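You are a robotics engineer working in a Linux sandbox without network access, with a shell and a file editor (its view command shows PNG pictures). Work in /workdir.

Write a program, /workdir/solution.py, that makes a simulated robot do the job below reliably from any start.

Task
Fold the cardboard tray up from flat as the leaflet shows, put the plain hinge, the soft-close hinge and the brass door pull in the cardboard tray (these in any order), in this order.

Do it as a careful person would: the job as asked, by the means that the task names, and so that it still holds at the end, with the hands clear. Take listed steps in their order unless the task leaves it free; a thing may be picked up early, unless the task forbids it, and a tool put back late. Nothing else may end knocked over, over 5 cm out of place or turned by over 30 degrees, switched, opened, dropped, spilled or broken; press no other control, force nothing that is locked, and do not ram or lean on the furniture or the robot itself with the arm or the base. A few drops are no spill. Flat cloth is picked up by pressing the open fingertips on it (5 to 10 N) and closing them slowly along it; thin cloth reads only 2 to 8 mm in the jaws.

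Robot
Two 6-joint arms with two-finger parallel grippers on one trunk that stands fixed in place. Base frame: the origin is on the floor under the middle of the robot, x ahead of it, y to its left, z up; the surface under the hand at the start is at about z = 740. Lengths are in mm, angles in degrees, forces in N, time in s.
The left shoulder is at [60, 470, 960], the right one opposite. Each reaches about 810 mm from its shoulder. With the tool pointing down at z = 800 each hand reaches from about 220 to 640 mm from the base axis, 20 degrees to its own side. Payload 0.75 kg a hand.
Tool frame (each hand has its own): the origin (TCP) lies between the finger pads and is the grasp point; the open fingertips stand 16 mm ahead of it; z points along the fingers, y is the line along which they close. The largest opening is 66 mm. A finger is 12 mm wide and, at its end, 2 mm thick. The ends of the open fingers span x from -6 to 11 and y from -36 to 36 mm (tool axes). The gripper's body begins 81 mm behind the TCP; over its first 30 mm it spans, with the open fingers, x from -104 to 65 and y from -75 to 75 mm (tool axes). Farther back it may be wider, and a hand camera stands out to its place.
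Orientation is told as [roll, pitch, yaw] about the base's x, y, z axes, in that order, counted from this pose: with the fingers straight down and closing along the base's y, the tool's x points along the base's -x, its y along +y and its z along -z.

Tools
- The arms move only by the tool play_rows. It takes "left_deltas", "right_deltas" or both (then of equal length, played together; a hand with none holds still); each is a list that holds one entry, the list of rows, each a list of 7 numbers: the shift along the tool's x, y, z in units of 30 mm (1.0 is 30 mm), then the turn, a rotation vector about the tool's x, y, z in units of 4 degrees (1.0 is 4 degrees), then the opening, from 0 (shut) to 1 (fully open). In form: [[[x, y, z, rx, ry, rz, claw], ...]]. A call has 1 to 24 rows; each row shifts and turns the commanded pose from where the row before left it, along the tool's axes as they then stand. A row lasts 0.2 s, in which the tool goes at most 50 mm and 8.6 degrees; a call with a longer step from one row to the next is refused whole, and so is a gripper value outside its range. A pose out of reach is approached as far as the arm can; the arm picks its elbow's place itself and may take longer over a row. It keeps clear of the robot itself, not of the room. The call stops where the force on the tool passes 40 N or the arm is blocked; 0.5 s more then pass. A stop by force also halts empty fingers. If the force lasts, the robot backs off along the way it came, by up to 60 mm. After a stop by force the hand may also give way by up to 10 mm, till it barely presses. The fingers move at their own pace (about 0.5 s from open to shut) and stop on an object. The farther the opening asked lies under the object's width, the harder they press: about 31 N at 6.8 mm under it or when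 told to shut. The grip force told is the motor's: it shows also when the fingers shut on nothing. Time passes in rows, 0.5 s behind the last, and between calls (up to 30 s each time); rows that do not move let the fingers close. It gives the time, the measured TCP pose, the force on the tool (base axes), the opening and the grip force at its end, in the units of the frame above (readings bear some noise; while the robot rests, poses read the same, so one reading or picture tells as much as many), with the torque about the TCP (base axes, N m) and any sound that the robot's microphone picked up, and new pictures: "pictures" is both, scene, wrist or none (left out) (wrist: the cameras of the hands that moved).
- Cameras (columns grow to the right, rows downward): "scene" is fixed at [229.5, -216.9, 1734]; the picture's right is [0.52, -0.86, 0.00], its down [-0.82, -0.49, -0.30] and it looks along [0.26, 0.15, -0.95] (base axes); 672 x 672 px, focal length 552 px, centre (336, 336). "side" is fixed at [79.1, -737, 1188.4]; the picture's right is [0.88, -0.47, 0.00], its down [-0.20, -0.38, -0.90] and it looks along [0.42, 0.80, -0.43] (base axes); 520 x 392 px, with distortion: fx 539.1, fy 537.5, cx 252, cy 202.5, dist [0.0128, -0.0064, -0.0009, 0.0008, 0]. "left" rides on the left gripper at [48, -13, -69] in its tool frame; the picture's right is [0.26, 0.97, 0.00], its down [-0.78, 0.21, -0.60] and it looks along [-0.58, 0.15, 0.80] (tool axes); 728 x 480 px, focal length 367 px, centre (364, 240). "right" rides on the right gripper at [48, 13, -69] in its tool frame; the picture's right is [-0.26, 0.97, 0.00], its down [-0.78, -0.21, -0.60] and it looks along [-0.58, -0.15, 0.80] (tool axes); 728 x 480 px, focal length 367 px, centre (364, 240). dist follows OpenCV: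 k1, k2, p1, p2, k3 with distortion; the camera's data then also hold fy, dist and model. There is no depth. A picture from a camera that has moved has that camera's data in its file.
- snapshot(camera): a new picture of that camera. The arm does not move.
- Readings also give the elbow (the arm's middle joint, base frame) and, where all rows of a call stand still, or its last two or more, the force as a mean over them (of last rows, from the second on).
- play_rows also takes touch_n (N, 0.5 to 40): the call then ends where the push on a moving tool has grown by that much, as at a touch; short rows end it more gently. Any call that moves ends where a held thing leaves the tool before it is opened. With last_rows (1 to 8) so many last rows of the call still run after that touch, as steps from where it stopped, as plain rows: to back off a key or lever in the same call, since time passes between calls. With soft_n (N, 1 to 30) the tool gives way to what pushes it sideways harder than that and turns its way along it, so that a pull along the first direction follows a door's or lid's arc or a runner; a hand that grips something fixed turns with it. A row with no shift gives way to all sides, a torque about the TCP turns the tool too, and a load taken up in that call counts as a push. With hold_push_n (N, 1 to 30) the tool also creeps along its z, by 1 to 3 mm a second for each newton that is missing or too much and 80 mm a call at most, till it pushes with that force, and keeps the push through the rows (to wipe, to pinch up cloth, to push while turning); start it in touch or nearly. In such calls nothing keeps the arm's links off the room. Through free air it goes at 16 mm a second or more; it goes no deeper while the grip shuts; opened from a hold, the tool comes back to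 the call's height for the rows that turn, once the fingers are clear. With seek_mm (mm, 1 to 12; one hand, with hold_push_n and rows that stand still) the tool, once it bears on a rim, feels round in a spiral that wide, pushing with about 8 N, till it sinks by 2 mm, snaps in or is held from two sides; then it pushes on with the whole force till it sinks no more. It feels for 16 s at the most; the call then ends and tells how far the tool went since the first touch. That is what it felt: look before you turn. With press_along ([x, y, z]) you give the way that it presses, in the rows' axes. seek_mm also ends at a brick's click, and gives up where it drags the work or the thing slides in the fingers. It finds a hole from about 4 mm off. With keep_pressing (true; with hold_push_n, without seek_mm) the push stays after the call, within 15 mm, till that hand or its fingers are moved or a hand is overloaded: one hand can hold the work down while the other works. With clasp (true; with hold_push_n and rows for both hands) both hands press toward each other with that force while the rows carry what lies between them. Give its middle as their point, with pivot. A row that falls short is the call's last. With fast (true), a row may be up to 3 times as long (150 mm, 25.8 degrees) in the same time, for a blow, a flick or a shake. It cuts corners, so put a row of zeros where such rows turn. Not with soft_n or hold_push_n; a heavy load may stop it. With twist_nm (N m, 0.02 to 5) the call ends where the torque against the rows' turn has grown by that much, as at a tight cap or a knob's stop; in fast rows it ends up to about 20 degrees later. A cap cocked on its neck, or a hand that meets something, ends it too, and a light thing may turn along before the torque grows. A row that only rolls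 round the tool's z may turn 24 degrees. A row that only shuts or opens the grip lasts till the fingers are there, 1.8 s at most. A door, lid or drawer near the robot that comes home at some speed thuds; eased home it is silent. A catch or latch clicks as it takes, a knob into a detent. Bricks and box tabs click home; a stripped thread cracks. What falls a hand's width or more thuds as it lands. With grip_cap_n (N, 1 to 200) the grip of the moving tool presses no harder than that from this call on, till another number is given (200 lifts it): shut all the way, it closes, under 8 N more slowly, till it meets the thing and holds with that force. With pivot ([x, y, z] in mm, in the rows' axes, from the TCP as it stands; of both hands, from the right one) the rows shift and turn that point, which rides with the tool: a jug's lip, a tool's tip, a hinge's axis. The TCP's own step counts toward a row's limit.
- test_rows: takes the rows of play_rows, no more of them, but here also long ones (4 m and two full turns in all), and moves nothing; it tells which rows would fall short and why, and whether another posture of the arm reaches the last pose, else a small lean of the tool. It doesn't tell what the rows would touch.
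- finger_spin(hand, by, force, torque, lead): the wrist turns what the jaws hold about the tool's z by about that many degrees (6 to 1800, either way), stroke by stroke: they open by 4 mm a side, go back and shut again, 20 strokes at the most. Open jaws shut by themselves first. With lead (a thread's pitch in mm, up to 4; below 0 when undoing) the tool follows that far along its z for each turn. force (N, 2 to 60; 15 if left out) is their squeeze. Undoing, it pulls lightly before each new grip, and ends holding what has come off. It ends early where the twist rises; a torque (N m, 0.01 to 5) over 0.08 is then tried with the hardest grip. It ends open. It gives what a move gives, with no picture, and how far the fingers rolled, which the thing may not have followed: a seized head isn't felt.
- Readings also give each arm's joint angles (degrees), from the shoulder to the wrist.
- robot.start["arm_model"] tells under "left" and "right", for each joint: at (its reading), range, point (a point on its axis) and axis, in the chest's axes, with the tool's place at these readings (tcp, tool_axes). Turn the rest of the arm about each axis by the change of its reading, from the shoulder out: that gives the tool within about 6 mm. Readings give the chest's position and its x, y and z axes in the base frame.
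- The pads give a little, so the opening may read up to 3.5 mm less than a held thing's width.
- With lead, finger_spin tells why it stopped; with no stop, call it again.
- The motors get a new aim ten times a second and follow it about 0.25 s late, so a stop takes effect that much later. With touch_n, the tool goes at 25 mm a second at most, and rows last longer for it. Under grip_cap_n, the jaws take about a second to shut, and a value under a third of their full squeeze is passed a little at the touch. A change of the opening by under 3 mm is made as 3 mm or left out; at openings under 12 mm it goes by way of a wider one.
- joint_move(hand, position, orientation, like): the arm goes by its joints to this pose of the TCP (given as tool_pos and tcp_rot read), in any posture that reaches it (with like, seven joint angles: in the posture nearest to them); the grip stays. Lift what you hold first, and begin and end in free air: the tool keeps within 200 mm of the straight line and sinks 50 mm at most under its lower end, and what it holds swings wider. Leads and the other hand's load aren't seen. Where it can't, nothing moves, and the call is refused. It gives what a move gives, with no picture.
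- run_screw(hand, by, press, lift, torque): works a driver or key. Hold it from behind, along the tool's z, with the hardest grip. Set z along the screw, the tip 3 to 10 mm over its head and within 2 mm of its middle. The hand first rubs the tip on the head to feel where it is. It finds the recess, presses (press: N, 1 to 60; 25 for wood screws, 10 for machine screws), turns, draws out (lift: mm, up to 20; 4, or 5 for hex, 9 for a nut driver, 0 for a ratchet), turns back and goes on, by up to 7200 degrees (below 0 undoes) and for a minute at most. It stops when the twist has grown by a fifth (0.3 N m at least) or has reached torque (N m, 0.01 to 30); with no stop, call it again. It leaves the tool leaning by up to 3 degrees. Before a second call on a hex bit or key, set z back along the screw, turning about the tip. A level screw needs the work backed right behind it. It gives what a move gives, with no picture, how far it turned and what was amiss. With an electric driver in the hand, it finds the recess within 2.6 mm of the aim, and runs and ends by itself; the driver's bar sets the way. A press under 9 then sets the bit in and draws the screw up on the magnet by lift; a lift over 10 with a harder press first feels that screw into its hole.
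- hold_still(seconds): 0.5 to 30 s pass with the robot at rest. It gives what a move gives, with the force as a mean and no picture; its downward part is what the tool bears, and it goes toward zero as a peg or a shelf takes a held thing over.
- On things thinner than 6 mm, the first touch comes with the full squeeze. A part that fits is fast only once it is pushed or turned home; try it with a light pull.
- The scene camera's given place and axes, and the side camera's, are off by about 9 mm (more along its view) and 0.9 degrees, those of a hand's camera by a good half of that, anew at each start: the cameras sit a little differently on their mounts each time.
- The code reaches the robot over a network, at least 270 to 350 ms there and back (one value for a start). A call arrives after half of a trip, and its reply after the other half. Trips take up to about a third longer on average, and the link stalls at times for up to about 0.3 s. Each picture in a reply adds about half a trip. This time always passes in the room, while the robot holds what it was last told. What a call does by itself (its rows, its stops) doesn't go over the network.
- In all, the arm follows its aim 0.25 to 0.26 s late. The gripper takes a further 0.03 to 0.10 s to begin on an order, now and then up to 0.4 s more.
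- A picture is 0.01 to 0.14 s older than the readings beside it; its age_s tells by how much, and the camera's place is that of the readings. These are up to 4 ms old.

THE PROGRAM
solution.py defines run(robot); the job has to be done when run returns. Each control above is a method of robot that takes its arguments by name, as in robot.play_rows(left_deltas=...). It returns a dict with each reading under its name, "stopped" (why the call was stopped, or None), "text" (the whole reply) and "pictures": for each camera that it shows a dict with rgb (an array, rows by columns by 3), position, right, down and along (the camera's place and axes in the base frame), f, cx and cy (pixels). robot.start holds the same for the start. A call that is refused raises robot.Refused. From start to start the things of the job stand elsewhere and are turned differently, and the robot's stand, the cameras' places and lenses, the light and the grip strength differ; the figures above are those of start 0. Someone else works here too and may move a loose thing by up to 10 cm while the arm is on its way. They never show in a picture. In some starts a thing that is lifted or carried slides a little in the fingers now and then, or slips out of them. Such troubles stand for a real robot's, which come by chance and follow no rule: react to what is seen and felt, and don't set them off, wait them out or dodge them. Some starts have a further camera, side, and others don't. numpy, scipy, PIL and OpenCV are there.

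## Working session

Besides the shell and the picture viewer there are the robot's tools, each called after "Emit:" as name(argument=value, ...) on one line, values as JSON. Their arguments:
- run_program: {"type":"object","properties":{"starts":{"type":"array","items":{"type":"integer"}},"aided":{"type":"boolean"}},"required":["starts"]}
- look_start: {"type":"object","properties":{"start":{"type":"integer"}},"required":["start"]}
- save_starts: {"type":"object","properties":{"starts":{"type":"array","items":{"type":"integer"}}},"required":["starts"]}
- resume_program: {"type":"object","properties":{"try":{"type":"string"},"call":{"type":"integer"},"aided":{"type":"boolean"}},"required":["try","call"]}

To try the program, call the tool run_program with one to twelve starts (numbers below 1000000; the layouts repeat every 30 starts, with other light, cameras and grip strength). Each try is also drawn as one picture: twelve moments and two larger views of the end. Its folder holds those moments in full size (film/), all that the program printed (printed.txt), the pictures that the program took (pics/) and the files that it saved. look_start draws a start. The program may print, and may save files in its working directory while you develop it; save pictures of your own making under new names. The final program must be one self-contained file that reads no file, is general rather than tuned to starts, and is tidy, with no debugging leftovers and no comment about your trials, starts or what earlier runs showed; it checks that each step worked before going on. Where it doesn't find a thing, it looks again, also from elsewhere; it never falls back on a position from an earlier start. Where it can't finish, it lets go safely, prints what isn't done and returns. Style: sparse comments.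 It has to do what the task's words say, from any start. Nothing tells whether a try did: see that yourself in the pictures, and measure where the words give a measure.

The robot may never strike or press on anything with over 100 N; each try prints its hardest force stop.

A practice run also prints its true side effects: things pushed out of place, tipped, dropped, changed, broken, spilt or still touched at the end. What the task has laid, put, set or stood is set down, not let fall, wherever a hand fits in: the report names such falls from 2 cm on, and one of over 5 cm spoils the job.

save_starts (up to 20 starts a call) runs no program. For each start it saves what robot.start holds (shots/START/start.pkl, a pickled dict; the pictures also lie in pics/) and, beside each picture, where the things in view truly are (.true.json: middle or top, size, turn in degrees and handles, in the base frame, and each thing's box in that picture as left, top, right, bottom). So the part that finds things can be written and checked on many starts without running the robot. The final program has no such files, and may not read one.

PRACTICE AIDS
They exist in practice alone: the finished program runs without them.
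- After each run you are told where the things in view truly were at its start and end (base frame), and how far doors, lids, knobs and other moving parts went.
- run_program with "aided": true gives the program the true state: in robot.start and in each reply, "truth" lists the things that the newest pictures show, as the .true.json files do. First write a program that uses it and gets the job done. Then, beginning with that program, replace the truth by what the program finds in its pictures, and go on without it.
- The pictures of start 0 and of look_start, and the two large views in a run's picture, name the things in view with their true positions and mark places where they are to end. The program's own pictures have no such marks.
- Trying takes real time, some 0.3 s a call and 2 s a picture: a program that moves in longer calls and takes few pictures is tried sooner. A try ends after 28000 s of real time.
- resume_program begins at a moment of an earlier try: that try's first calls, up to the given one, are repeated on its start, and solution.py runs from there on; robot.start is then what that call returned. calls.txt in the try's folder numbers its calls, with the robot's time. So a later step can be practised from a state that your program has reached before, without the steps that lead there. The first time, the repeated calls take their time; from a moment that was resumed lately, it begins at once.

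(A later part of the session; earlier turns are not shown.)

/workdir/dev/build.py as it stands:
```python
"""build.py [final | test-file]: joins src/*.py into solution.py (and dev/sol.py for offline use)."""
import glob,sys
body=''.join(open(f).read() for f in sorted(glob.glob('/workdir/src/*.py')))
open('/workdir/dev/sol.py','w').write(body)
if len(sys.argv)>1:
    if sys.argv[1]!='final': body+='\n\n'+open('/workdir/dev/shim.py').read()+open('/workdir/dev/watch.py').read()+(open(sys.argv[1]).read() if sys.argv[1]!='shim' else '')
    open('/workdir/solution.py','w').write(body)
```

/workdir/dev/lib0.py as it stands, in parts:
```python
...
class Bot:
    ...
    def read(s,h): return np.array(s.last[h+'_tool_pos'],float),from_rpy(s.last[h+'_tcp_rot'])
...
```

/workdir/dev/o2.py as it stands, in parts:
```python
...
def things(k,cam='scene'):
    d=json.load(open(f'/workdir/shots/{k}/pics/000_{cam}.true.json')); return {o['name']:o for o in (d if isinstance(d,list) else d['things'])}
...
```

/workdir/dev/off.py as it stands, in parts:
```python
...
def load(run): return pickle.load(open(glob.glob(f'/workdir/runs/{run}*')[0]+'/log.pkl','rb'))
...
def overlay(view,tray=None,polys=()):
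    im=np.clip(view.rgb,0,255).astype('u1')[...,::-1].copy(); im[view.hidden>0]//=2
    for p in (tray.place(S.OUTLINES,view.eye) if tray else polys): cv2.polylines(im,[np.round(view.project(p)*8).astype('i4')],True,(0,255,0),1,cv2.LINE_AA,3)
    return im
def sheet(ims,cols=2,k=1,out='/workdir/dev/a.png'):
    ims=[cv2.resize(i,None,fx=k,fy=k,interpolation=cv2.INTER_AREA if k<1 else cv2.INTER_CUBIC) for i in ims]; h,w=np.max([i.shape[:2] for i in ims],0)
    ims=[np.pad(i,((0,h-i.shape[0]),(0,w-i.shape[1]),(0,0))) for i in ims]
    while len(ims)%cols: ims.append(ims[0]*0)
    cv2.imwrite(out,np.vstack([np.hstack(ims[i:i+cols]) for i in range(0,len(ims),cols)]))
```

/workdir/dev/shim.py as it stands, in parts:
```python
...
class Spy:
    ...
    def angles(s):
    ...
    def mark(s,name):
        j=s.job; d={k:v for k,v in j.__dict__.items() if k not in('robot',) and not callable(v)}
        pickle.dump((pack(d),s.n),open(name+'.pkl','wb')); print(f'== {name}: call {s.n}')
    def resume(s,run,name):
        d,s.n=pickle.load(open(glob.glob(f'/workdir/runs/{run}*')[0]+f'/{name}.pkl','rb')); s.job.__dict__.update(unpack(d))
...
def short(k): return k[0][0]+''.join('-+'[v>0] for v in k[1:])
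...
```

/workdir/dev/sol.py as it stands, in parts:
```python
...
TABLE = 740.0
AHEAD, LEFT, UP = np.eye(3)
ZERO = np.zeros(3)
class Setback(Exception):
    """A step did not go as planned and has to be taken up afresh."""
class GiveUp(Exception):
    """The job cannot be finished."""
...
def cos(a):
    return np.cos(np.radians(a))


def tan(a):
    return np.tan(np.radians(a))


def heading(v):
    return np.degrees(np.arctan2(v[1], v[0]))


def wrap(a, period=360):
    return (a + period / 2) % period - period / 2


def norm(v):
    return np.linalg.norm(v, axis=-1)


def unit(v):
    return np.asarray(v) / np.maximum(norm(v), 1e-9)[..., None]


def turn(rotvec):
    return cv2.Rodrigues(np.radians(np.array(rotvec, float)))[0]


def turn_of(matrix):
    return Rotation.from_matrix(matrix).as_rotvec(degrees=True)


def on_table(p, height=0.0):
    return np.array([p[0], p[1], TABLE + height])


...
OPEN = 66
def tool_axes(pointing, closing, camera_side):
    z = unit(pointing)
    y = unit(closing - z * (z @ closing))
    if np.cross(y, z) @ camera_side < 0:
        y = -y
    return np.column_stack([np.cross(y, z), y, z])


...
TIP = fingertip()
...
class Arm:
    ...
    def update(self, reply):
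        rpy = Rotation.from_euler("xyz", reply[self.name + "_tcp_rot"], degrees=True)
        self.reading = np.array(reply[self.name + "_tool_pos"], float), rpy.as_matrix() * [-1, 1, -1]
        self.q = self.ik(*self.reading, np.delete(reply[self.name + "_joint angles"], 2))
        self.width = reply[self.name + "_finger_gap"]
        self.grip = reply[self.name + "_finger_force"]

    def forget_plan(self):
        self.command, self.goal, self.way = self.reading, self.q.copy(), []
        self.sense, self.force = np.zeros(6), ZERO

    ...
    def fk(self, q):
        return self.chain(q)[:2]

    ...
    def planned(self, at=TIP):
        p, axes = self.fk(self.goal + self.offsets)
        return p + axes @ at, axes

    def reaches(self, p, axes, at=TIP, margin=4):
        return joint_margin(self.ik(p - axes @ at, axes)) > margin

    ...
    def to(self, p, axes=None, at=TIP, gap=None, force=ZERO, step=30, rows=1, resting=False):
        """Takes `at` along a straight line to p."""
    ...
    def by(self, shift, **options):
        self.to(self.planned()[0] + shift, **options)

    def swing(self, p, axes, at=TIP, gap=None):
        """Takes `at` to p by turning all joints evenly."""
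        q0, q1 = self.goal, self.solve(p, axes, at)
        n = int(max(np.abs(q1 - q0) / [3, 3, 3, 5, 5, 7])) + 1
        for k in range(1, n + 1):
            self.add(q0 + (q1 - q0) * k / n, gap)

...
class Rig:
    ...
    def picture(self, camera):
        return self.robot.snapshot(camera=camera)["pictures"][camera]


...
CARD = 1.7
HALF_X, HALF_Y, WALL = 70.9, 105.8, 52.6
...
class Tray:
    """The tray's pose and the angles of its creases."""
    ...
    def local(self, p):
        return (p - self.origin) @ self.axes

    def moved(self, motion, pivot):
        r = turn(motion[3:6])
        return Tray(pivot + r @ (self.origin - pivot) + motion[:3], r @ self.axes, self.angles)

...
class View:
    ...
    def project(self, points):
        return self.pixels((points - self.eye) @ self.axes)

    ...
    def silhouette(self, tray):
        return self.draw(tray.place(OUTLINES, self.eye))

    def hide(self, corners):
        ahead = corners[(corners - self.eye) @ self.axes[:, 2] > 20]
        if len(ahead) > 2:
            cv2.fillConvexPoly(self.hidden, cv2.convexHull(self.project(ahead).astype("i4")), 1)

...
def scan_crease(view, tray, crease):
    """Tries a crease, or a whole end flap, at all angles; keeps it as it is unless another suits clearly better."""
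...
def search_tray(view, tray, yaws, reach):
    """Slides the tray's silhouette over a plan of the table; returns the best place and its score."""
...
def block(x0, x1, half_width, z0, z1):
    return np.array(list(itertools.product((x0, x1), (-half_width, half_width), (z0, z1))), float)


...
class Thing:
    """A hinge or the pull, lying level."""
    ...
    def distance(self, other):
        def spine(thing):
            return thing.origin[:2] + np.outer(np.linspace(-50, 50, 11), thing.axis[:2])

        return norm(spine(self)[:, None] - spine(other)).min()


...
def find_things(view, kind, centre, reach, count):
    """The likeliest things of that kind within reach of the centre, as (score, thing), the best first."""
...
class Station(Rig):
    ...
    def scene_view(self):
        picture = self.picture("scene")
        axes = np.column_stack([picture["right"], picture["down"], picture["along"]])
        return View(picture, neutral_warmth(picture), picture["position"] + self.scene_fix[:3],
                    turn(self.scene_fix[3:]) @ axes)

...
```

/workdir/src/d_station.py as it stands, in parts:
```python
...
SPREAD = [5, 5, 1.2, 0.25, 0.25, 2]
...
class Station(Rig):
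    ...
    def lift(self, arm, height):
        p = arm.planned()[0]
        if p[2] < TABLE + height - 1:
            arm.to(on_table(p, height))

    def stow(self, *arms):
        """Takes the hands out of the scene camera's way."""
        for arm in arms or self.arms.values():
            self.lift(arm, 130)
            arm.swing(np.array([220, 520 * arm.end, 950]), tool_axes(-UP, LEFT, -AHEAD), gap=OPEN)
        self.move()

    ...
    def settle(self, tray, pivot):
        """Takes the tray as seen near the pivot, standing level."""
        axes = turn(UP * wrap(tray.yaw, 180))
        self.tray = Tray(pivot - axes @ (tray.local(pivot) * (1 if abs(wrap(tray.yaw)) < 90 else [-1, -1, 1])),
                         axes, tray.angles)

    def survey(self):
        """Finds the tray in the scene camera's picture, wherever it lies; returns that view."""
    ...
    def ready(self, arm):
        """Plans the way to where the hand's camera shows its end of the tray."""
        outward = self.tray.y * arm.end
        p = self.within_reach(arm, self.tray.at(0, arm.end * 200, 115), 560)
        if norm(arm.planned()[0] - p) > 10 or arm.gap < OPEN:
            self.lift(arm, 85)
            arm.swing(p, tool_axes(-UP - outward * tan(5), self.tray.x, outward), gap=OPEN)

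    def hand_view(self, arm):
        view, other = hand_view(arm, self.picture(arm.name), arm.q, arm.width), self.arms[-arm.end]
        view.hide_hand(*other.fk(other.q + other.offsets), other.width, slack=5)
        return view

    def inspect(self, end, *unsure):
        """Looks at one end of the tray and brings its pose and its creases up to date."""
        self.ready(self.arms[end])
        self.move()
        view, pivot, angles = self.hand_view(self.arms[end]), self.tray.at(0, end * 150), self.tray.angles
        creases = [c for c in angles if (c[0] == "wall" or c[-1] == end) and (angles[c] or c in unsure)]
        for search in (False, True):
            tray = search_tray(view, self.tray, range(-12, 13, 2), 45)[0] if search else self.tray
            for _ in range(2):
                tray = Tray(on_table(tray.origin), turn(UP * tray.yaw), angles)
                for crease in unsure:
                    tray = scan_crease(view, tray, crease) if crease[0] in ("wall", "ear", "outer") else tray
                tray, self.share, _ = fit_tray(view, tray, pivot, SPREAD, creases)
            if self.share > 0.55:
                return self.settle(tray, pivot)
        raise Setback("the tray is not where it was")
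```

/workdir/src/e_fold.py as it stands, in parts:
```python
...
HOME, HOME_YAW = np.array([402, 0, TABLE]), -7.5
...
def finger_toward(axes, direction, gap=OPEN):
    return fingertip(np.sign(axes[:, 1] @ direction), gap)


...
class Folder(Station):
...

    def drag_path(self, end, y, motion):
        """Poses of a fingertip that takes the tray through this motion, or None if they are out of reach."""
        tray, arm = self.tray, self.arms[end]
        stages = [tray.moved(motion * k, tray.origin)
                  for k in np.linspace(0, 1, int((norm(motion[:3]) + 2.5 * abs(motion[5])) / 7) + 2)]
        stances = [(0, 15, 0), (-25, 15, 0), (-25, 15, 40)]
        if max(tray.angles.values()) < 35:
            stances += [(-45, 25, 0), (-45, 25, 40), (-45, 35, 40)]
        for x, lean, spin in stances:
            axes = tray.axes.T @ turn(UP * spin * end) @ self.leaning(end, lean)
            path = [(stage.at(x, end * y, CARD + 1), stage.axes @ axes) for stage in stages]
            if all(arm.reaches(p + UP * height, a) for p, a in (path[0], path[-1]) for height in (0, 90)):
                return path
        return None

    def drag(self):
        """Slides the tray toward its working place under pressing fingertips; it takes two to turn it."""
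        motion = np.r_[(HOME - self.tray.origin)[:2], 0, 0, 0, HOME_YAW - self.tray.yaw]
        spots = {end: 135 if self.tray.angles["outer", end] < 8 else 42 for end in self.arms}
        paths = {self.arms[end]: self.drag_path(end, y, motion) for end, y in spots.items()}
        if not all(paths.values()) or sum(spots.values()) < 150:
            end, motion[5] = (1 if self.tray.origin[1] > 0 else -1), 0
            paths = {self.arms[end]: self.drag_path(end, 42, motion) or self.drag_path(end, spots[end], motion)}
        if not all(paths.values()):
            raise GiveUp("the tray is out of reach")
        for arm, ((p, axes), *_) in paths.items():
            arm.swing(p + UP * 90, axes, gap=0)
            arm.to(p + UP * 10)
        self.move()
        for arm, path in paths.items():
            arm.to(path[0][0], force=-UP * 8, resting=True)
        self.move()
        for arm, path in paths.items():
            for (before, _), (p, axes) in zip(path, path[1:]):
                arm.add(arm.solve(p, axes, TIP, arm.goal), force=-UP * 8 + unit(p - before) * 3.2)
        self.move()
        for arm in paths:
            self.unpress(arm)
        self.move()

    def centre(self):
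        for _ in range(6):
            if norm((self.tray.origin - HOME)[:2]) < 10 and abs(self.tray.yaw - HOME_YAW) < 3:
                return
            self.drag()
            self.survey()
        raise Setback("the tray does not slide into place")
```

```bash
cd /workdir; cat > src/f_pack.py <<'E'


# ---------------------------------------------------------------- handling the hinges and the pull

WANTED = {"hinge": 2, "pull": 1}
SLOTS = {"hinge": (-50, 50), "pull": (0,)}
GRIP_HEIGHT = {"hinge": 7, "pull": 10}
HAND_BODY = np.vstack([block(-104, -55, 25, -125, -81), block(-60, 40, 75, -111, -81), block(30, 68, 35, -100, -60)])


def clears_trunk(p, axes):
    body = p + (HAND_BODY - TIP) @ axes.T
    return ((body[:, 0] > 205) | (body[:, 2] > 855)).all()


class Packer(Folder):
    """Finds the loose things, keeps them out of the folding's way and lays them in the tray."""

    def __init__(self, robot):
        super().__init__(robot)
        self.things, self.phantoms = [], []
        self.taken = None

    def closed(self):
        return min(self.tray.angles["outer", end] for end in self.arms) > 82

    def inside(self, thing):
        return self.closed() and (np.abs(self.tray.local(thing.corners)[:, :2]) < [HALF_X + 5, HALF_Y]).all()

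    def missing(self, things):
        return [kind for kind, count in WANTED.items() for _ in range(count - sum(t.kind == kind for t in things))]

    def add_things(self, view, centre, reach):
        found = [f for kind in WANTED for f in find_things(view, kind, centre, reach, 4 * WANTED[kind])]
        for score, thing in sorted(found, key=lambda f: -f[0]):
            if score > 0.5 and all(thing.distance(other) > 15 for other in self.things + self.phantoms):
                self.things.append(thing)

    def take_stock(self):
        """Finds the tray and the things; what the scene camera doesn't show, the hands' cameras look for."""
        self.things = []
        self.add_things(self.survey(), np.array([520, 0, TABLE]), (290, 540))
        for x, y in ((380, -60), (340, -360), (340, 360), (520, -320), (520, 320), (380, 60)):
            if self.missing(self.things):
                arm = self.arms[np.sign(y)]
                arm.swing(np.array([x - 60, y, TABLE + 230]), tool_axes(-UP, LEFT, -AHEAD), gap=OPEN)
                self.move()
                self.add_things(self.hand_view(arm), np.array([x + 40, y, TABLE]), (160, 200))
                self.stow(arm)

    def in_the_way(self, thing):
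        """Whether it lies where the blank will slide, or where the hands fold it."""
        motion = self.way_home()
        for k in np.linspace(0, 1, 6):
            x, y, _ = self.tray.moved(motion * k, self.tray.origin).local(thing.corners).T
            if ((np.abs(x) < 145) & (np.abs(y) < 235)).any():
                return True
        lane = -x * np.sign(y)
        return ((np.abs(x) < 175) & (np.abs(y) < 190) | (-50 < lane) & (lane < 200) & (np.abs(y) < 305)).any()

    def parking_place(self, thing):
        side = np.sign(thing.origin[1])
        places = [Thing(thing.kind, np.array([x, side * y, TABLE]), yaw) for x in range(380, 541, 20)
                  for y in range(350, 451, 20) for yaw in (thing.yaw, thing.yaw - wrap(thing.yaw, 180))]
        for place in sorted(places, key=lambda p: norm(p.origin - thing.origin) + abs(p.yaw - thing.yaw) / 2):
            roomy = Thing(place.kind, place.origin - LEFT * side * 15, place.yaw)
            if not self.in_the_way(roomy) and all(place.distance(t) > 75 for t in self.things if t is not thing):
                return place
        raise Setback(f"there is no room for the {thing.kind}")

    def slot(self, kind, others):
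        """The tray's y at which a thing has room."""
        def room(y):
            place = Thing(kind, self.tray.at(0, y), self.tray.yaw)
            widths = {"hinge": 28, "pull": 11}
            return min([4] + [place.distance(t) - widths[kind] - widths[t.kind] for t in others])

        return max((*SLOTS[kind], *range(-52, 53, 4)), key=room)

    def grasp(self, arm, thing):
        """Where and how the fingertips take a thing: as upright as the reach allows."""
        p, away = thing.origin + UP * GRIP_HEIGHT[thing.kind], unit((thing.origin - arm.shoulder) * [1, 1, 0])
        for lean in (0, 5, 10, -10, 16, -18, 22, 28, 34, 40, 46):
            axes = tool_axes(away * tan(lean) - UP, np.cross(UP, thing.axis), -away)
            if clears_trunk(p, axes) and all(arm.reaches(p + UP * h, axes) for h in (0, 70)):
                return p + UP * 8 * abs(axes[2, 1]), axes
        raise Setback(f"the {thing.kind} is out of reach")

    def approach(self, arm, thing):
        """Brings the hand over a thing and finds it in the hand's camera; returns it as seen there."""
        self.lift(arm, 130)
        for attempt in range(3):
            p, axes = self.grasp(arm, thing)
            over = p + UP * 65 + unit((arm.shoulder - p) * [1, 1, 0]) * 10 + axes[:, 0] * 18
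            if attempt == 0:
                arm.swing(over + UP * 45, axes, gap=OPEN)
            arm.to(over, axes)
            self.move()
            view = self.hand_view(arm)
            score, seen = refind(view, thing)
            if score < 0.5:
                score, seen = find_things(view, thing.kind, thing.origin, (120, 120), 3)[0]
            others = [t for t in self.things if t is not thing]
            if score < 0.4 or any(seen.distance(t) < 15 for t in others):
                self.phantoms.append(thing)
                raise Setback(f"there is no {thing.kind} at {thing.origin[:2].round()}")
            self.things, before, thing = others + [seen], thing, seen
            if norm(seen.origin - before.origin) < 15 and abs(wrap(seen.yaw - before.yaw, 180)) < 15:
                return seen
        raise Setback(f"the {thing.kind} does not lie still")

    def carry(self, arm, **options):
        self.move(carrying=True, **options)
        if arm.width < 5:
            raise Setback("the fingers hold nothing")

    def take(self, arm, thing):
        """Grips a thing; returns the tool's axes at which it hangs level."""
        p, axes = self.grasp(arm, thing)
        arm.to(p - axes[:, 2] * 32, axes, gap=46)
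        arm.to(p, step=10)
        self.move(learn=False)
        if arm.point()[2] > p[2] + 9:
            raise Setback(f"the fingers came down on the {thing.kind}")
        arm.by(ZERO, gap=0, rows=4)
        self.taken = arm, p, axes
        self.carry(arm)
        across = np.cross(UP, thing.axis)
        return tool_axes(axes[:, 2] - across * (axes[:, 2] @ across), across, axes[:, 0])

    def bring(self, arm, p, axes):
        """Carries what the hand holds to over p, no higher than the things and the tray's walls require."""
        def height(p):
            x, y, _ = np.abs(self.tray.local(p))
            return np.interp(max(x - HALF_X, y - HALF_Y), [80, 150], [80 if self.tray.angles["wall", 1] else 45, 45])

        start, axes0 = arm.planned()
        for k in np.linspace(0, 1, 7):
            point = start + (p - start) * k
            arm.to(on_table(point, height(point)), axes0 @ turn(turn_of(axes0.T @ axes) * k), step=25 if k else 12)
        self.carry(arm)

    def set_down(self, arm, p, axes):
        arm.to(p + UP * 20, axes, step=15)
        arm.to(p - UP, step=6)
        self.carry(arm, learn=False)
        if arm.point()[2] > p[2] + 18:
            raise Setback("the thing in the hand does not come down")
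        self.taken = None
        arm.by(ZERO, gap=arm.width + 13, rows=4)
        arm.to(p - axes[:, 2] * 30, step=10)
        self.lift(arm, 100)
        self.move()

    def leant_to_reach(self, arm, p, axes):
        sideways = np.cross(unit((p - arm.shoulder) * [1, 1, 0]), UP)
        for lean in range(0, 21, 2):
            if all(arm.reaches(p + UP * h, turn(sideways * lean) @ axes) for h in (0, 80)):
                return turn(sideways * lean) @ axes
        raise Setback(f"the {arm.name} hand cannot reach {p.round()}")

    def park(self, arm, thing):
        place = self.parking_place(thing)
        p = place.origin + UP * GRIP_HEIGHT[thing.kind]
        axes = self.leant_to_reach(arm, p, turn(UP * (place.yaw - thing.yaw)) @ self.take(arm, thing))
        self.bring(arm, p, axes)
        self.set_down(arm, p, axes)

    def lay_in(self, arm, thing):
        y = self.slot(thing.kind, [t for t in self.things if t is not thing and self.inside(t)])
        level = self.take(arm, thing)

        def target():
            p = self.tray.at(0, y, CARD + GRIP_HEIGHT[thing.kind])
            return p, self.leant_to_reach(arm, p, turn(UP * (self.tray.yaw + 180 - heading(level[:, 0]))) @ level)

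        for _ in range(3):
            p, axes = target()
            self.bring(arm, p, axes)
            view = self.hand_view(arm)
            view.hide(arm.point() + block(-70, 70, 34, -16, 24) @ self.tray.axes.T)
            self.refit(view, p)
            if norm(target()[0] - p) < 12:
                return self.set_down(arm, *target())
        raise Setback("the tray does not stand still")

    def hand_for(self, thing):
        return self.arms[1 if thing.origin[1] > 0 else -1]

    def make_room(self):
        """Moves things aside and slides the tray to its working place."""
        for _ in range(12):
            self.take_stock()
            hindrances = [t for t in self.things if self.in_the_way(t) and not self.inside(t)]
            if hindrances:
                arm = self.hand_for(hindrances[0])
                self.park(arm, self.approach(arm, hindrances[0]))
            elif norm(self.way_home()[:2]) > 10 or abs(self.way_home()[5]) > 3:
                self.drag()
            else:
                return
        raise Setback("the tray does not slide into place")

    def pack(self):
        for _ in range(8):
            self.take_stock()
            lacking = self.missing([t for t in self.things if self.inside(t)])
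            if not lacking:
                return
            loose = [t for t in self.things if t.kind in lacking and not self.inside(t)]
            if not loose:
                self.phantoms = []
                raise Setback(f"no camera shows the {lacking[0]}")
            arm = self.hand_for(loose[0])
            thing = self.approach(arm, loose[0])
            upright = self.grasp(arm, thing)[1][2, 2] < -cos(12)
            (self.lay_in if upright else self.park)(arm, thing)
        raise Setback("the things do not stay in the tray")
E
cat > src/g_job.py <<'E'


# ---------------------------------------------------------------- the job

class Job(Packer):
    def let_go(self):
        """Puts back what a hand holds, frees both hands and raises them."""
        for arm in self.arms.values():
            arm.forget_plan()
        if self.taken and self.taken[0].width > 5:
            arm, p, axes = self.taken
            self.bring(arm, p, axes)
            self.set_down(arm, p, axes)
        self.taken = None
        for arm in self.arms.values():
            gap = 24 if arm.width < 3 else arm.width + 13 if self.closed() else OPEN
            arm.by(ZERO, gap=min(gap, OPEN), rows=4, resting=True)
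            if arm.point()[2] < TABLE + 100:
                arm.by(-arm.planned()[1][:, 2] * 40, step=10)
                self.lift(arm, 130)
        self.move(learn=False, grip_cap_n=200)

    def attempt(self, step, *arguments, folding=False):
        for self.failures in range(6):
            try:
                if self.failures:
                    self.let_go()
                    if folding:
                        self.make_room()
                return step(*arguments)
            except Setback as setback:
                print(f"{step.__name__}: {setback}")
        raise GiveUp(f"{step.__name__} failed again and again")

    def work(self):
        self.attempt(self.calibrate)
        self.attempt(self.make_room)
        for step, *arguments in [(self.start_wall, -1, 1), (self.start_wall, 1, -1),
                                 (self.raise_wall, -1, 1), (self.raise_wall, 1, -1),
                                 (self.fold_ears, 1), (self.fold_ears, -1),
                                 (self.close_end, 1), (self.close_end, -1)]:
            self.attempt(step, *arguments, folding=True)
        self.attempt(self.pack)


def run(robot):
    job = Job(robot)
    try:
        job.work()
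        print("The tray is folded and holds both hinges and the pull.")
    except (GiveUp, robot.Refused) as reason:
        for _ in range(3):
            try:
                job.let_go()
                break
            except (Setback, robot.Refused):
                continue
        lacking = job.missing([t for t in job.things if job.inside(t)])
        print(f"Not done ({reason}): the tray {'is' if job.closed() else 'is not'} folded and lacks: {', '.join(lacking)}")
E
python3 - <<'E'
s=open('src/e_fold.py').read()
i=s.index('    def centre(self):'); s=s[:i].rstrip()+'\n'
s=s.replace('''    def drag_path(self''','''    def way_home(self):
        return np.r_[(HOME - self.tray.origin)[:2], 0, 0, 0, HOME_YAW - self.tray.yaw]

    def drag_path(self''')
s=s.replace("        motion = np.r_[(HOME - self.tray.origin)[:2], 0, 0, 0, HOME_YAW - self.tray.yaw]\n","        motion = self.way_home()\n")
open('src/e_fold.py','w').write(s)
s=open('src/d_station.py').read()
i=s.index('    def inspect(self')
s=s[:i]+'''    def refit(self, view, pivot, creases=(), unsure=()):
        """Brings the tray's pose and those creases up to date; the unsure ones may stand at any angle."""
        for search in (False, True):
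            tray = search_tray(view, self.tray, range(-12, 13, 2), 45)[0] if search else self.tray
            for _ in range(2):
                tray = Tray(on_table(tray.origin), turn(UP * tray.yaw), self.tray.angles)
                for crease in unsure:
                    tray = scan_crease(view, tray, crease) if crease[0] in ("wall", "ear", "outer") else tray
                tray, share, _ = fit_tray(view, tray, pivot, SPREAD, creases)
            if share > 0.55:
                return self.settle(tray, pivot)
        raise Setback("the tray is not where it was")

    def inspect(self, end, *unsure):
        """Looks at one end of the tray."""
        self.ready(self.arms[end])
        self.move()
        creases = [c for c, angle in self.tray.angles.items()
                   if (c[0] == "wall" or c[-1] == end) and (angle or c in unsure)]
        self.refit(self.hand_view(self.arms[end]), self.tray.at(0, end * 150), creases, unsure)
'''
open('src/d_station.py','w').write(s)
E
cat > dev/watch.py <<'E'
_fit=fit_tray; LAST={}
def fit_tray(*a,**k):
    r=_fit(*a,**k); LAST['share']=r[1]; return r
_refind=refind
def refind(*a,**k):
    r=_refind(*a,**k); LAST['score']=r[0]; return r
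NAMES={'plain hinge':'hinge','soft-close hinge':'hinge','brass door pull':'pull'}
def versus(spy,t):
    c=[(norm(t.origin[:2]-spy.T[n]['centre'][:2]),n) for n,k in NAMES.items() if k==t.kind and n in spy.T]
    s=f'{t.kind[0]}({t.origin[0]:.0f},{t.origin[1]:.0f},{t.yaw:.0f})'
    if not c: return s
    T=spy.T[min(c)[1]]; e=t.origin[:2]-T['centre'][:2]
    return s+f"e({e[0]:.0f},{e[1]:.0f},{wrap(t.yaw-T['yaw'],180):.0f})z{T['centre'][2]-740:.0f}"
def watch(spy,j):
    rf=j.refit
    def refit(view,pivot,creases=(),unsure=()):
        end=int(np.sign(j.tray.local(pivot)[1]+1e-6)); spy.log[-1]['tag']=(pivot,creases,unsure)
        try: rf(view,pivot,creases,unsure)
        finally:
            if 'cardboard tray' in spy.T:
                t=spy.tray(); e=j.tray.local(t.at(0,end*150))-[0,end*150,0]
                print(f'look{end:+d} {spy.n} s{LAST["share"]:.2f}',e,f'{j.tray.yaw-t.yaw:.1f}',' '.join(f'{short(k)}{j.tray.angles[k]:.0f}/{v:.0f}' for k,v in t.angles.items() if k in creases and max(abs(v),abs(j.tray.angles[k]))>2))
            else: print(f'look{end:+d} {spy.n} s{LAST["share"]:.2f}',j.tray.origin,f'{j.tray.yaw:.1f}',' '.join(f'{short(k)}{j.tray.angles[k]:.0f}' for k in creases))
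    j.refit=refit
    ts=j.take_stock
    def take_stock():
        spy.tag='stock'; ts(); spy.tag=''; s=f'stock {spy.n} {j.tray.origin[:2]} {j.tray.yaw:.1f}'
        if 'cardboard tray' in spy.T: t=spy.tray(); s+=f' e{(j.tray.origin-t.origin)[:2]}'
        print(s,*[versus(spy,t) for t in j.things])
    j.take_stock=take_stock
    ap=j.approach
    def approach(arm,thing):
        spy.tag=('thing',thing.kind,thing.origin,thing.yaw); t=ap(arm,thing); spy.tag=''; print('  seen',spy.n,f'{LAST["score"]:.2f}',versus(spy,t)); return t
    j.approach=approach
    tk=j.take
    def take(arm,thing):
        try: return tk(arm,thing)
        finally: print('  take',spy.n,arm.point()-thing.origin,'w',arm.width,arm.grip,f'lean {np.degrees(np.arccos(-arm.planned()[1][2,2])):.0f}')
    j.take=take
    at=j.attempt
    def attempt(step,*a,**k):
        at(step,*a,**k); spy.mark(step.__name__+''.join('mp'[v>0] for v in a))
    j.attempt=attempt
def trace(spy,j,end,cams=None):
    mv=j.move
    def move(**k):
        mv(**k)
        for c in cams or (j.arms[end].name,): j.picture(c)
        A=spy.angles(); a,o=j.arms[end],j.arms[-end]; L=lambda p:j.tray.local(p)*[1,end,1]
        f=finger_toward(a.planned()[1],-j.tray.y*end,a.width); t=spy.tray()
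        print('   ',spy.n,[round(A[c,end]) for c in('outer','top','inner')],'in',L(a.point(f)),'out',L(a.point(f*[1,-1,1])),'w',a.width,a.grip,'hold',L(o.point()),'tray',L(t.at(0,end*105)))
    j.move=move
def test(spy):
    j=spy.job=Job(spy); watch(spy,j)
    try: j.work(); print('DONE',spy.n)
    except GiveUp as e: print('GIVEUP',e); j.let_go()
E
cat > dev/x4.py <<'E'
def test(spy):
    j=spy.job=Job(spy); j.failures=0; watch(spy,j)
    spy.resume('053_start18','s7'); spy.n=286
    for a in j.arms.values(): a.update(spy.start); a.forget_plan(); a.gap=a.width if a.width>3 else 0
    j.attempt(j.pack)
E
cd dev; python3 build.py x4.py; python3 -c "import sol"; tail -3 ../runs/053_start18/calls.txt | cut -c1-150; grep -n "s7" ../runs/053_start18/printed.txt
```

```text
283 767.4 s play_rows
284 767.8 s snapshot
285 768.3 s snapshot
17:== s7: call 286
```

Emit:
resume_program(try="053_start18", call=285, aided=true)

```text
start 18: the program ran to its end; ended at 976 s after 79 calls; force stops 0; side effects: fittings hinge0 is still touched; picture: runs/055_start18/film.png
truly, at the start (base frame, mm): cardboard tray middle [444.0, -6.0, 741.0], turned -80.0 degrees; plain hinge middle [343.0, -306.0, 750.0], turned -1.0 degrees; cardboard tray inside top [448.0, -5.0, 742.0], turned -80.0 degrees; soft-close hinge middle [554.0, -272.0, 754.0], turned -169.0 degrees; brass door pull middle [368.0, 429.0, 754.0], turned -5.0 degrees; cardboard tray right front ear middle [374.0, -156.0, 741.0], turned to 0.0 degrees (shut 90.0, open 0.0); cardboard tray right outer wall middle [467.0, -136.0, 741.0], turned to 0.0 degrees (shut 90.0, open 0.0); cardboard tray right wall top middle [472.0, -164.0, 741.0], turned to 0.0 degrees (shut 90.0, open 0.0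); cardboard tray left front ear middle [326.0, 110.0, 741.0], turned to 0.0 degrees (shut 90.0, open 0.0); cardboard tray right inner wall middle [477.0, -191.0, 741.0], turned to 0.0 degrees (shut 90.0, open 0.0); cardboard tray left outer wall middle [421.0, 124.0, 741.0], turned to 0.0 degrees (shut 90.0, open 0.0); cardboard tray left wall top middle [416.0, 152.0, 741.0], turned to 0.0 degrees (shut 90.0, open 0.0); cardboard tray front wall middle [349.0, -23.0, 741.0], turned to 0.0 degrees (shut 90.0, open 0.0); cardboard tray left inner wall middle [411.0, 179.0, 741.0], turned to 0.0 degrees (shut 90.0, open 0.0); cardboard tray right back ear middle [562.0, -122.0, 741.0], turned to 0.0 degrees (shut 90.0, open 0.0); cardboard tray left back ear middle [515.0, 144.0, 741.0], turned to 0.0 degrees (shut 90.0, open 0.0)
truly, at the end (base frame, mm): cardboard tray middle [407.0, 3.0, 741.0], turned -97.0 degrees; plain hinge middle [400.0, -48.0, 826.0], turned -7.0 degrees; cardboard tray inside top [411.0, 2.0, 742.0], turned -97.0 degrees; soft-close hinge middle [560.0, -269.0, 754.0], turned -173.0 degrees; brass door pull middle [402.0, 8.0, 756.0], turned -7.0 degrees; cardboard tray right wall top middle [394.0, -100.0, 793.0], turned to 86.7 degrees (shut 90.0, open 0.0); cardboard tray right inner wall middle [394.0, -97.0, 768.0], turned to 92.5 degrees (shut 90.0, open 0.0); cardboard tray right outer wall middle [394.0, -102.0, 767.0], turned to 89.5 degrees (shut 90.0, open 0.0); cardboard tray right front ear middle [355.0, -95.0, 766.0], turned to 89.6 degrees (shut 90.0, open 0.0); cardboard tray back wall middle [478.0, -6.0, 767.0], turned to 89.3 degrees (shut 90.0, open 0.0); cardboard tray front wall middle [336.0, 12.0, 767.0], turned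 to 89.3 degrees (shut 90.0, open 0.0); cardboard tray left wall top middle [420.0, 106.0, 793.0], turned to 85.7 degrees (shut 90.0, open 0.0); cardboard tray left inner wall middle [420.0, 103.0, 768.0], turned to 93.4 degrees (shut 90.0, open 0.0); cardboard tray left outer wall middle [420.0, 108.0, 767.0], turned to 89.5 degrees (shut 90.0, open 0.0); cardboard tray left back ear middle [459.0, 101.0, 766.0], turned to 89.6 degrees (shut 90.0, open 0.0); cardboard tray left front ear middle [381.0, 111.0, 766.0], turned to 89.6 degrees (shut 90.0, open 0.0)
truly, parts that move: cardboard tray right front ear turns from 90 (shut) to 0 (open) degrees: 0 at the start, 0 to 93.3 on the way, 89.6 at the end; cardboard tray right outer wall turns from 90 (shut) to 0 (open) degrees: 0 at the start, 0 to 90.5 on the way, 89.5 at the end; cardboard tray right wall top turns from 90 (shut) to 0 (open) degrees: 0 at the start, 0 to 88.1 on the way, 86.7 at the end; cardboard tray left front ear turns from 90 (shut) to 0 (open) degrees: 0 at the start, 0 to 89.6 on the way, 89.6 at the end; cardboard tray right inner wall turns from 90 (shut) to 0 (open) degrees: 0 at the start, 0 to 123.5 on the way, 92.5 at the end; cardboard tray left outer wall turns from 90 (shut) to 0 (open) degrees: 0 at the start, 0 to 89.5 on the way, 89.5 at the end; cardboard tray left wall top turns from 90 (shut) to 0 (open) degrees: 0 at the start, 0 to 85.9 on the way, 85.7 at the end; cardboard tray front wall turns from 90 (shut) to 0 (open) degrees: 0 at the start, 0 to 89.3 on the way, 89.3 at the end
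stock 288 [410.5   5.2] -7.1 e[3.5 0.2] p(370,426,-6)e(2,-3,-1)z14 h(346,-306,0)e(3,0,1)z10 h(562,-268,-174)e(2,1,-1)z14
  seen 290 0.82 p(374,428,-4)e(6,-1,1)z14
  take 292 [-0.9 -6.1  9.8] w 11.5 32.8 lean 0
look+1 294 s0.00 [-3.6 -0.7 -0. ] -0.1 
pack: the tray is not where it was
stock 300 [410.5   5.3] -7.1 e[3.5 0.3] p(364,428,176)e(1,-1,-1)z14 h(346,-306,0)e(3,0,1)z10 h(562,-268,-174)e(2,1,-1)z14
  seen 302 0.82 p(368,428,176)e(5,-1,-1)z14
  take 304 [-1.4 -1.3  8. ] w 9.6 32.5 lean 0
look+1 306 s0.00 [-3.6 -0.7 -0. ] -0.1 
pack: the tray is not where it was
stock 312 [410.5   5.3] -7.1 e[3.5 0.3] p(368,426,176)e(2,-2,0)z14 h(346,-306,0)e(3,0,1)z10 h(562,-268,-174)e(2,1,-1)z14
  seen 314 0.83 p(372,426,176)e(6,-2,0)z14
  take 316 [-0.1 -0.7  9. ] w 9.6 33.0 lean 0
look+1 318 s0.84 [ 6.6 -0.  -0.3] -0.5 
stock 323 [410.3   2.9] -7.1 e[ 3.3 -0.1] p(402,8,-8)e(0,0,-1)z16 h(346,-306,0)e(3,0,1)z10 h(562,-268,-174)e(2,1,-1)z14
  seen 325 0.78 h(346,-306,-2)e(3,0,-1)z10
  take 327 [-0.8 -3.4  3.6] w 16.3 33.0 lean 0
look-1 329 s0.00 [-2.9 -0.3 -0. ] -0.1 
pack: the tray is not where it was
stock 335 [410.3   3. ] -7.1 e[3.3 0. ] p(402,8,-8)e(0,0,-1)z16 h(348,-306,-4)e(2,0,1)z10 h(562,-268,-174)e(2,1,-1)z14
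  seen 337 0.79 h(348,-306,-4)e(2,0,1)z10
  take 339 [2.5 0.1 7.6] w 16.3 33.3 lean 0
look-1 341 s0.00 [-2.9 -0.5 -0. ] -0.1 
pack: the tray is not where it was
stock 347 [410.3   3. ] -7.1 e[3.3 0. ] p(402,8,-8)e(0,0,-1)z16 h(348,-302,-2)e(2,1,3)z10 h(562,-268,-174)e(2,1,-1)z14
  seen 349 0.77 h(348,-302,-4)e(2,1,1)z10
  take 351 [ 2.5 -0.7  7.4] w 16.3 32.5 lean 0
look-1 353 s0.00 [-3.  -0.4 -0. ] -0.1 
pack: the tray is not where it was
stock 359 [410.3   3.1] -7.1 e[3.3 0.1] p(402,8,-8)e(0,0,-1)z16 h(342,-302,-2)e(2,1,2)z10 h(562,-268,-174)e(2,1,-1)z14
  seen 361 0.78 h(344,-304,-4)e(4,-1,0)z10
  take 363 [ 0.7 -0.9  6.6] w 16.3 33.1 lean 0
look-1 365 s0.00 [-2.9 -0.5 -0. ] -0.1 
pack: the tray is not where it was
Traceback (most recent call last):
  File "solution.py", line 1562, in run
    try: test(spy)
         ~~~~^^^^^
  File "solution.py", line 1625, in test
    j.attempt(j.pack)
    ~~~~~~~~~^^^^^^^^
  File "solution.py", line 1606, in attempt
    at(step,*a,**k); spy.mark(step.__name__+''.join('mp'[v>0] for v in a))
    ~~^^^^^^^^^^^^^
  File "solution.py", line 1481, in attempt
    raise GiveUp(f"{step.__name__} failed again and again")
<run_path>.GiveUp: pack failed again and again
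```

```bash
cd /workdir/dev; cat > o9.py <<'E'
from off import *
import sys
L={l['n']:l for l in load(sys.argv[1])}; ims=[]
for n in map(int,sys.argv[3:]):
    l=L[n]; j=job(l,S.Job)
    if l['cam']=='scene': v=j.scene_view()
    else: v=j.hand_view(j.arms[1 if l['cam']=='left' else -1])
    im=overlay(v,j.tray); cv2.putText(im,str(n),(5,20),0,.7,(0,255,255),2); ims.append(im)
sheet(ims,2,float(sys.argv[2]))
E
python3 o9.py 055 .8 294 329 325 290
```

```text
(no output)
```

View /workdir/dev/a.png

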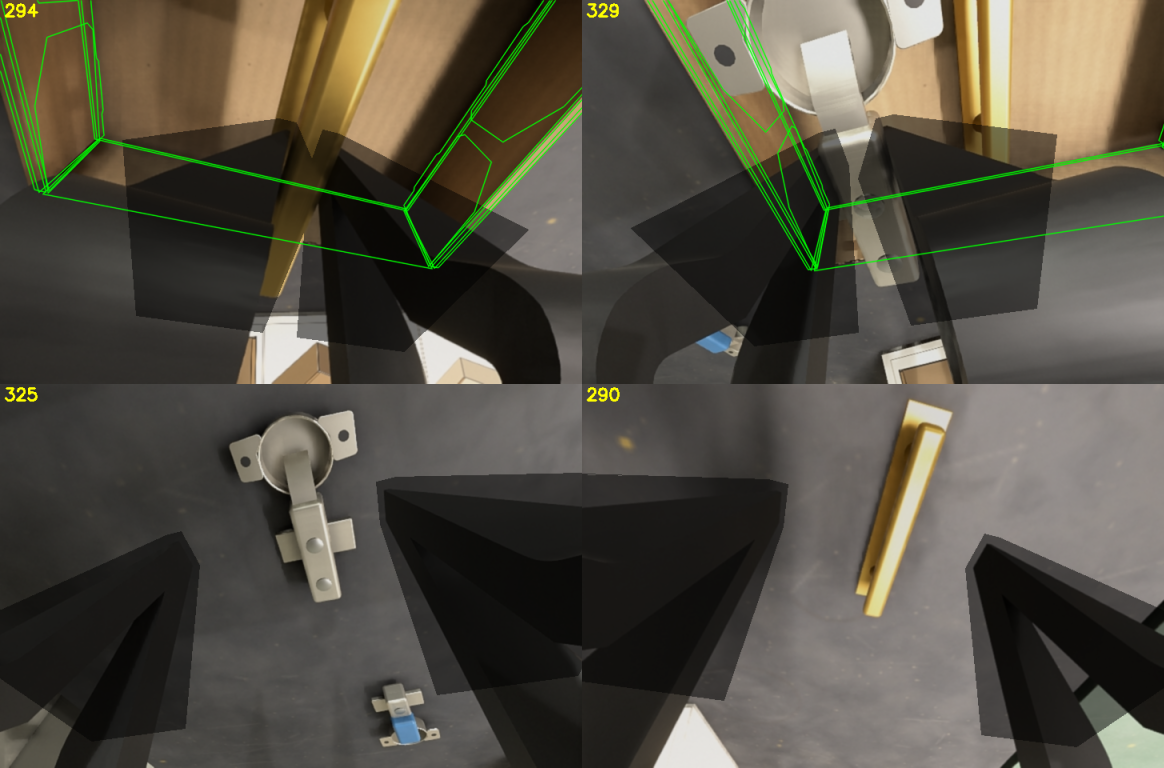

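```bash
cd /workdir/dev; cat > o10.py <<'E'
from off import *
L={l['n']:l for l in load('055')}; ims=[]
for n in (290,302,325):
    l=L[n]; j=job(l,S.Job); v=j.hand_view(j.arms[1 if l['cam']=='left' else -1]); _,kind,o,yaw=l['tag']
    sc,t=S.refind(v,S.Thing(kind,o,yaw)); im=overlay(v,None)
    for p in t.parts: cv2.polylines(im,[cv2.convexHull(np.round(v.project(p)*8).astype('i4'))],True,(0,255,0),1,cv2.LINE_AA,3)
    c=v.project(t.origin+[0,0,12]).astype(int); ims.append(cv2.resize(im[:330,c[0]-130:c[0]+130],None,fx=2,fy=2,interpolation=cv2.INTER_CUBIC))
sheet(ims,3)
for n in (294,306,318,329,341):
    l=L[n]; j=job(l,S.Job); arm=j.arms[1 if l['cam']=='left' else -1]; v=j.hand_view(arm); p,ax=arm.fk(arm.q+arm.offsets)
    v.hide(p+S.block(-150,18,200,-10,17)@ax.T); v.hide(p+S.block(0,65,30,-3,23)@ax.T)
    if n>320: v.hide(S.Thing('pull',np.array([405,8,742.]),-8).corners)
    s=f'{n} vis {1-v.hidden.mean():.2f}'
    for d in ((0,0),(0,5),(0,-5),(0,12),(0,-12),(0,25),(0,-25),(25,0),(-25,0),(50,0),(-50,0)):
        t=j.tray.moved(np.r_[j.tray.x*d[0]+j.tray.y*d[1],0,0,0],S.ZERO); sil=v.silhouette(t); w=1-v.hidden
        s+=f' {d}:{100*(np.abs(sil-v.card)*w).sum()/w.sum():.0f}'
    print(s)
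E
python3 o10.py
```

```text
294 vis 0.11 (0, 0):0 (0, 5):2 (0, -5):3 (0, 12):7 (0, -12):8 (0, 25):15 (0, -25):23 (25, 0):8 (-25, 0):0 (50, 0):32 (-50, 0):0
306 vis 0.11 (0, 0):0 (0, 5):3 (0, -5):3 (0, 12):6 (0, -12):8 (0, 25):14 (0, -25):23 (25, 0):13 (-25, 0):0 (50, 0):38 (-50, 0):0
318 vis 0.11 (0, 0):0 (0, 5):4 (0, -5):4 (0, 12):9 (0, -12):12 (0, 25):19 (0, -25):30 (25, 0):7 (-25, 0):0 (50, 0):29 (-50, 0):0
329 vis 0.09 (0, 0):0 (0, 5):0 (0, -5):0 (0, 12):0 (0, -12):12 (0, 25):0 (0, -25):38 (25, 0):0 (-25, 0):0 (50, 0):0 (-50, 0):0
341 vis 0.09 (0, 0):0 (0, 5):0 (0, -5):0 (0, 12):0 (0, -12):1 (0, 25):0 (0, -25):27 (25, 0):0 (-25, 0):0 (50, 0):0 (-50, 0):0
```

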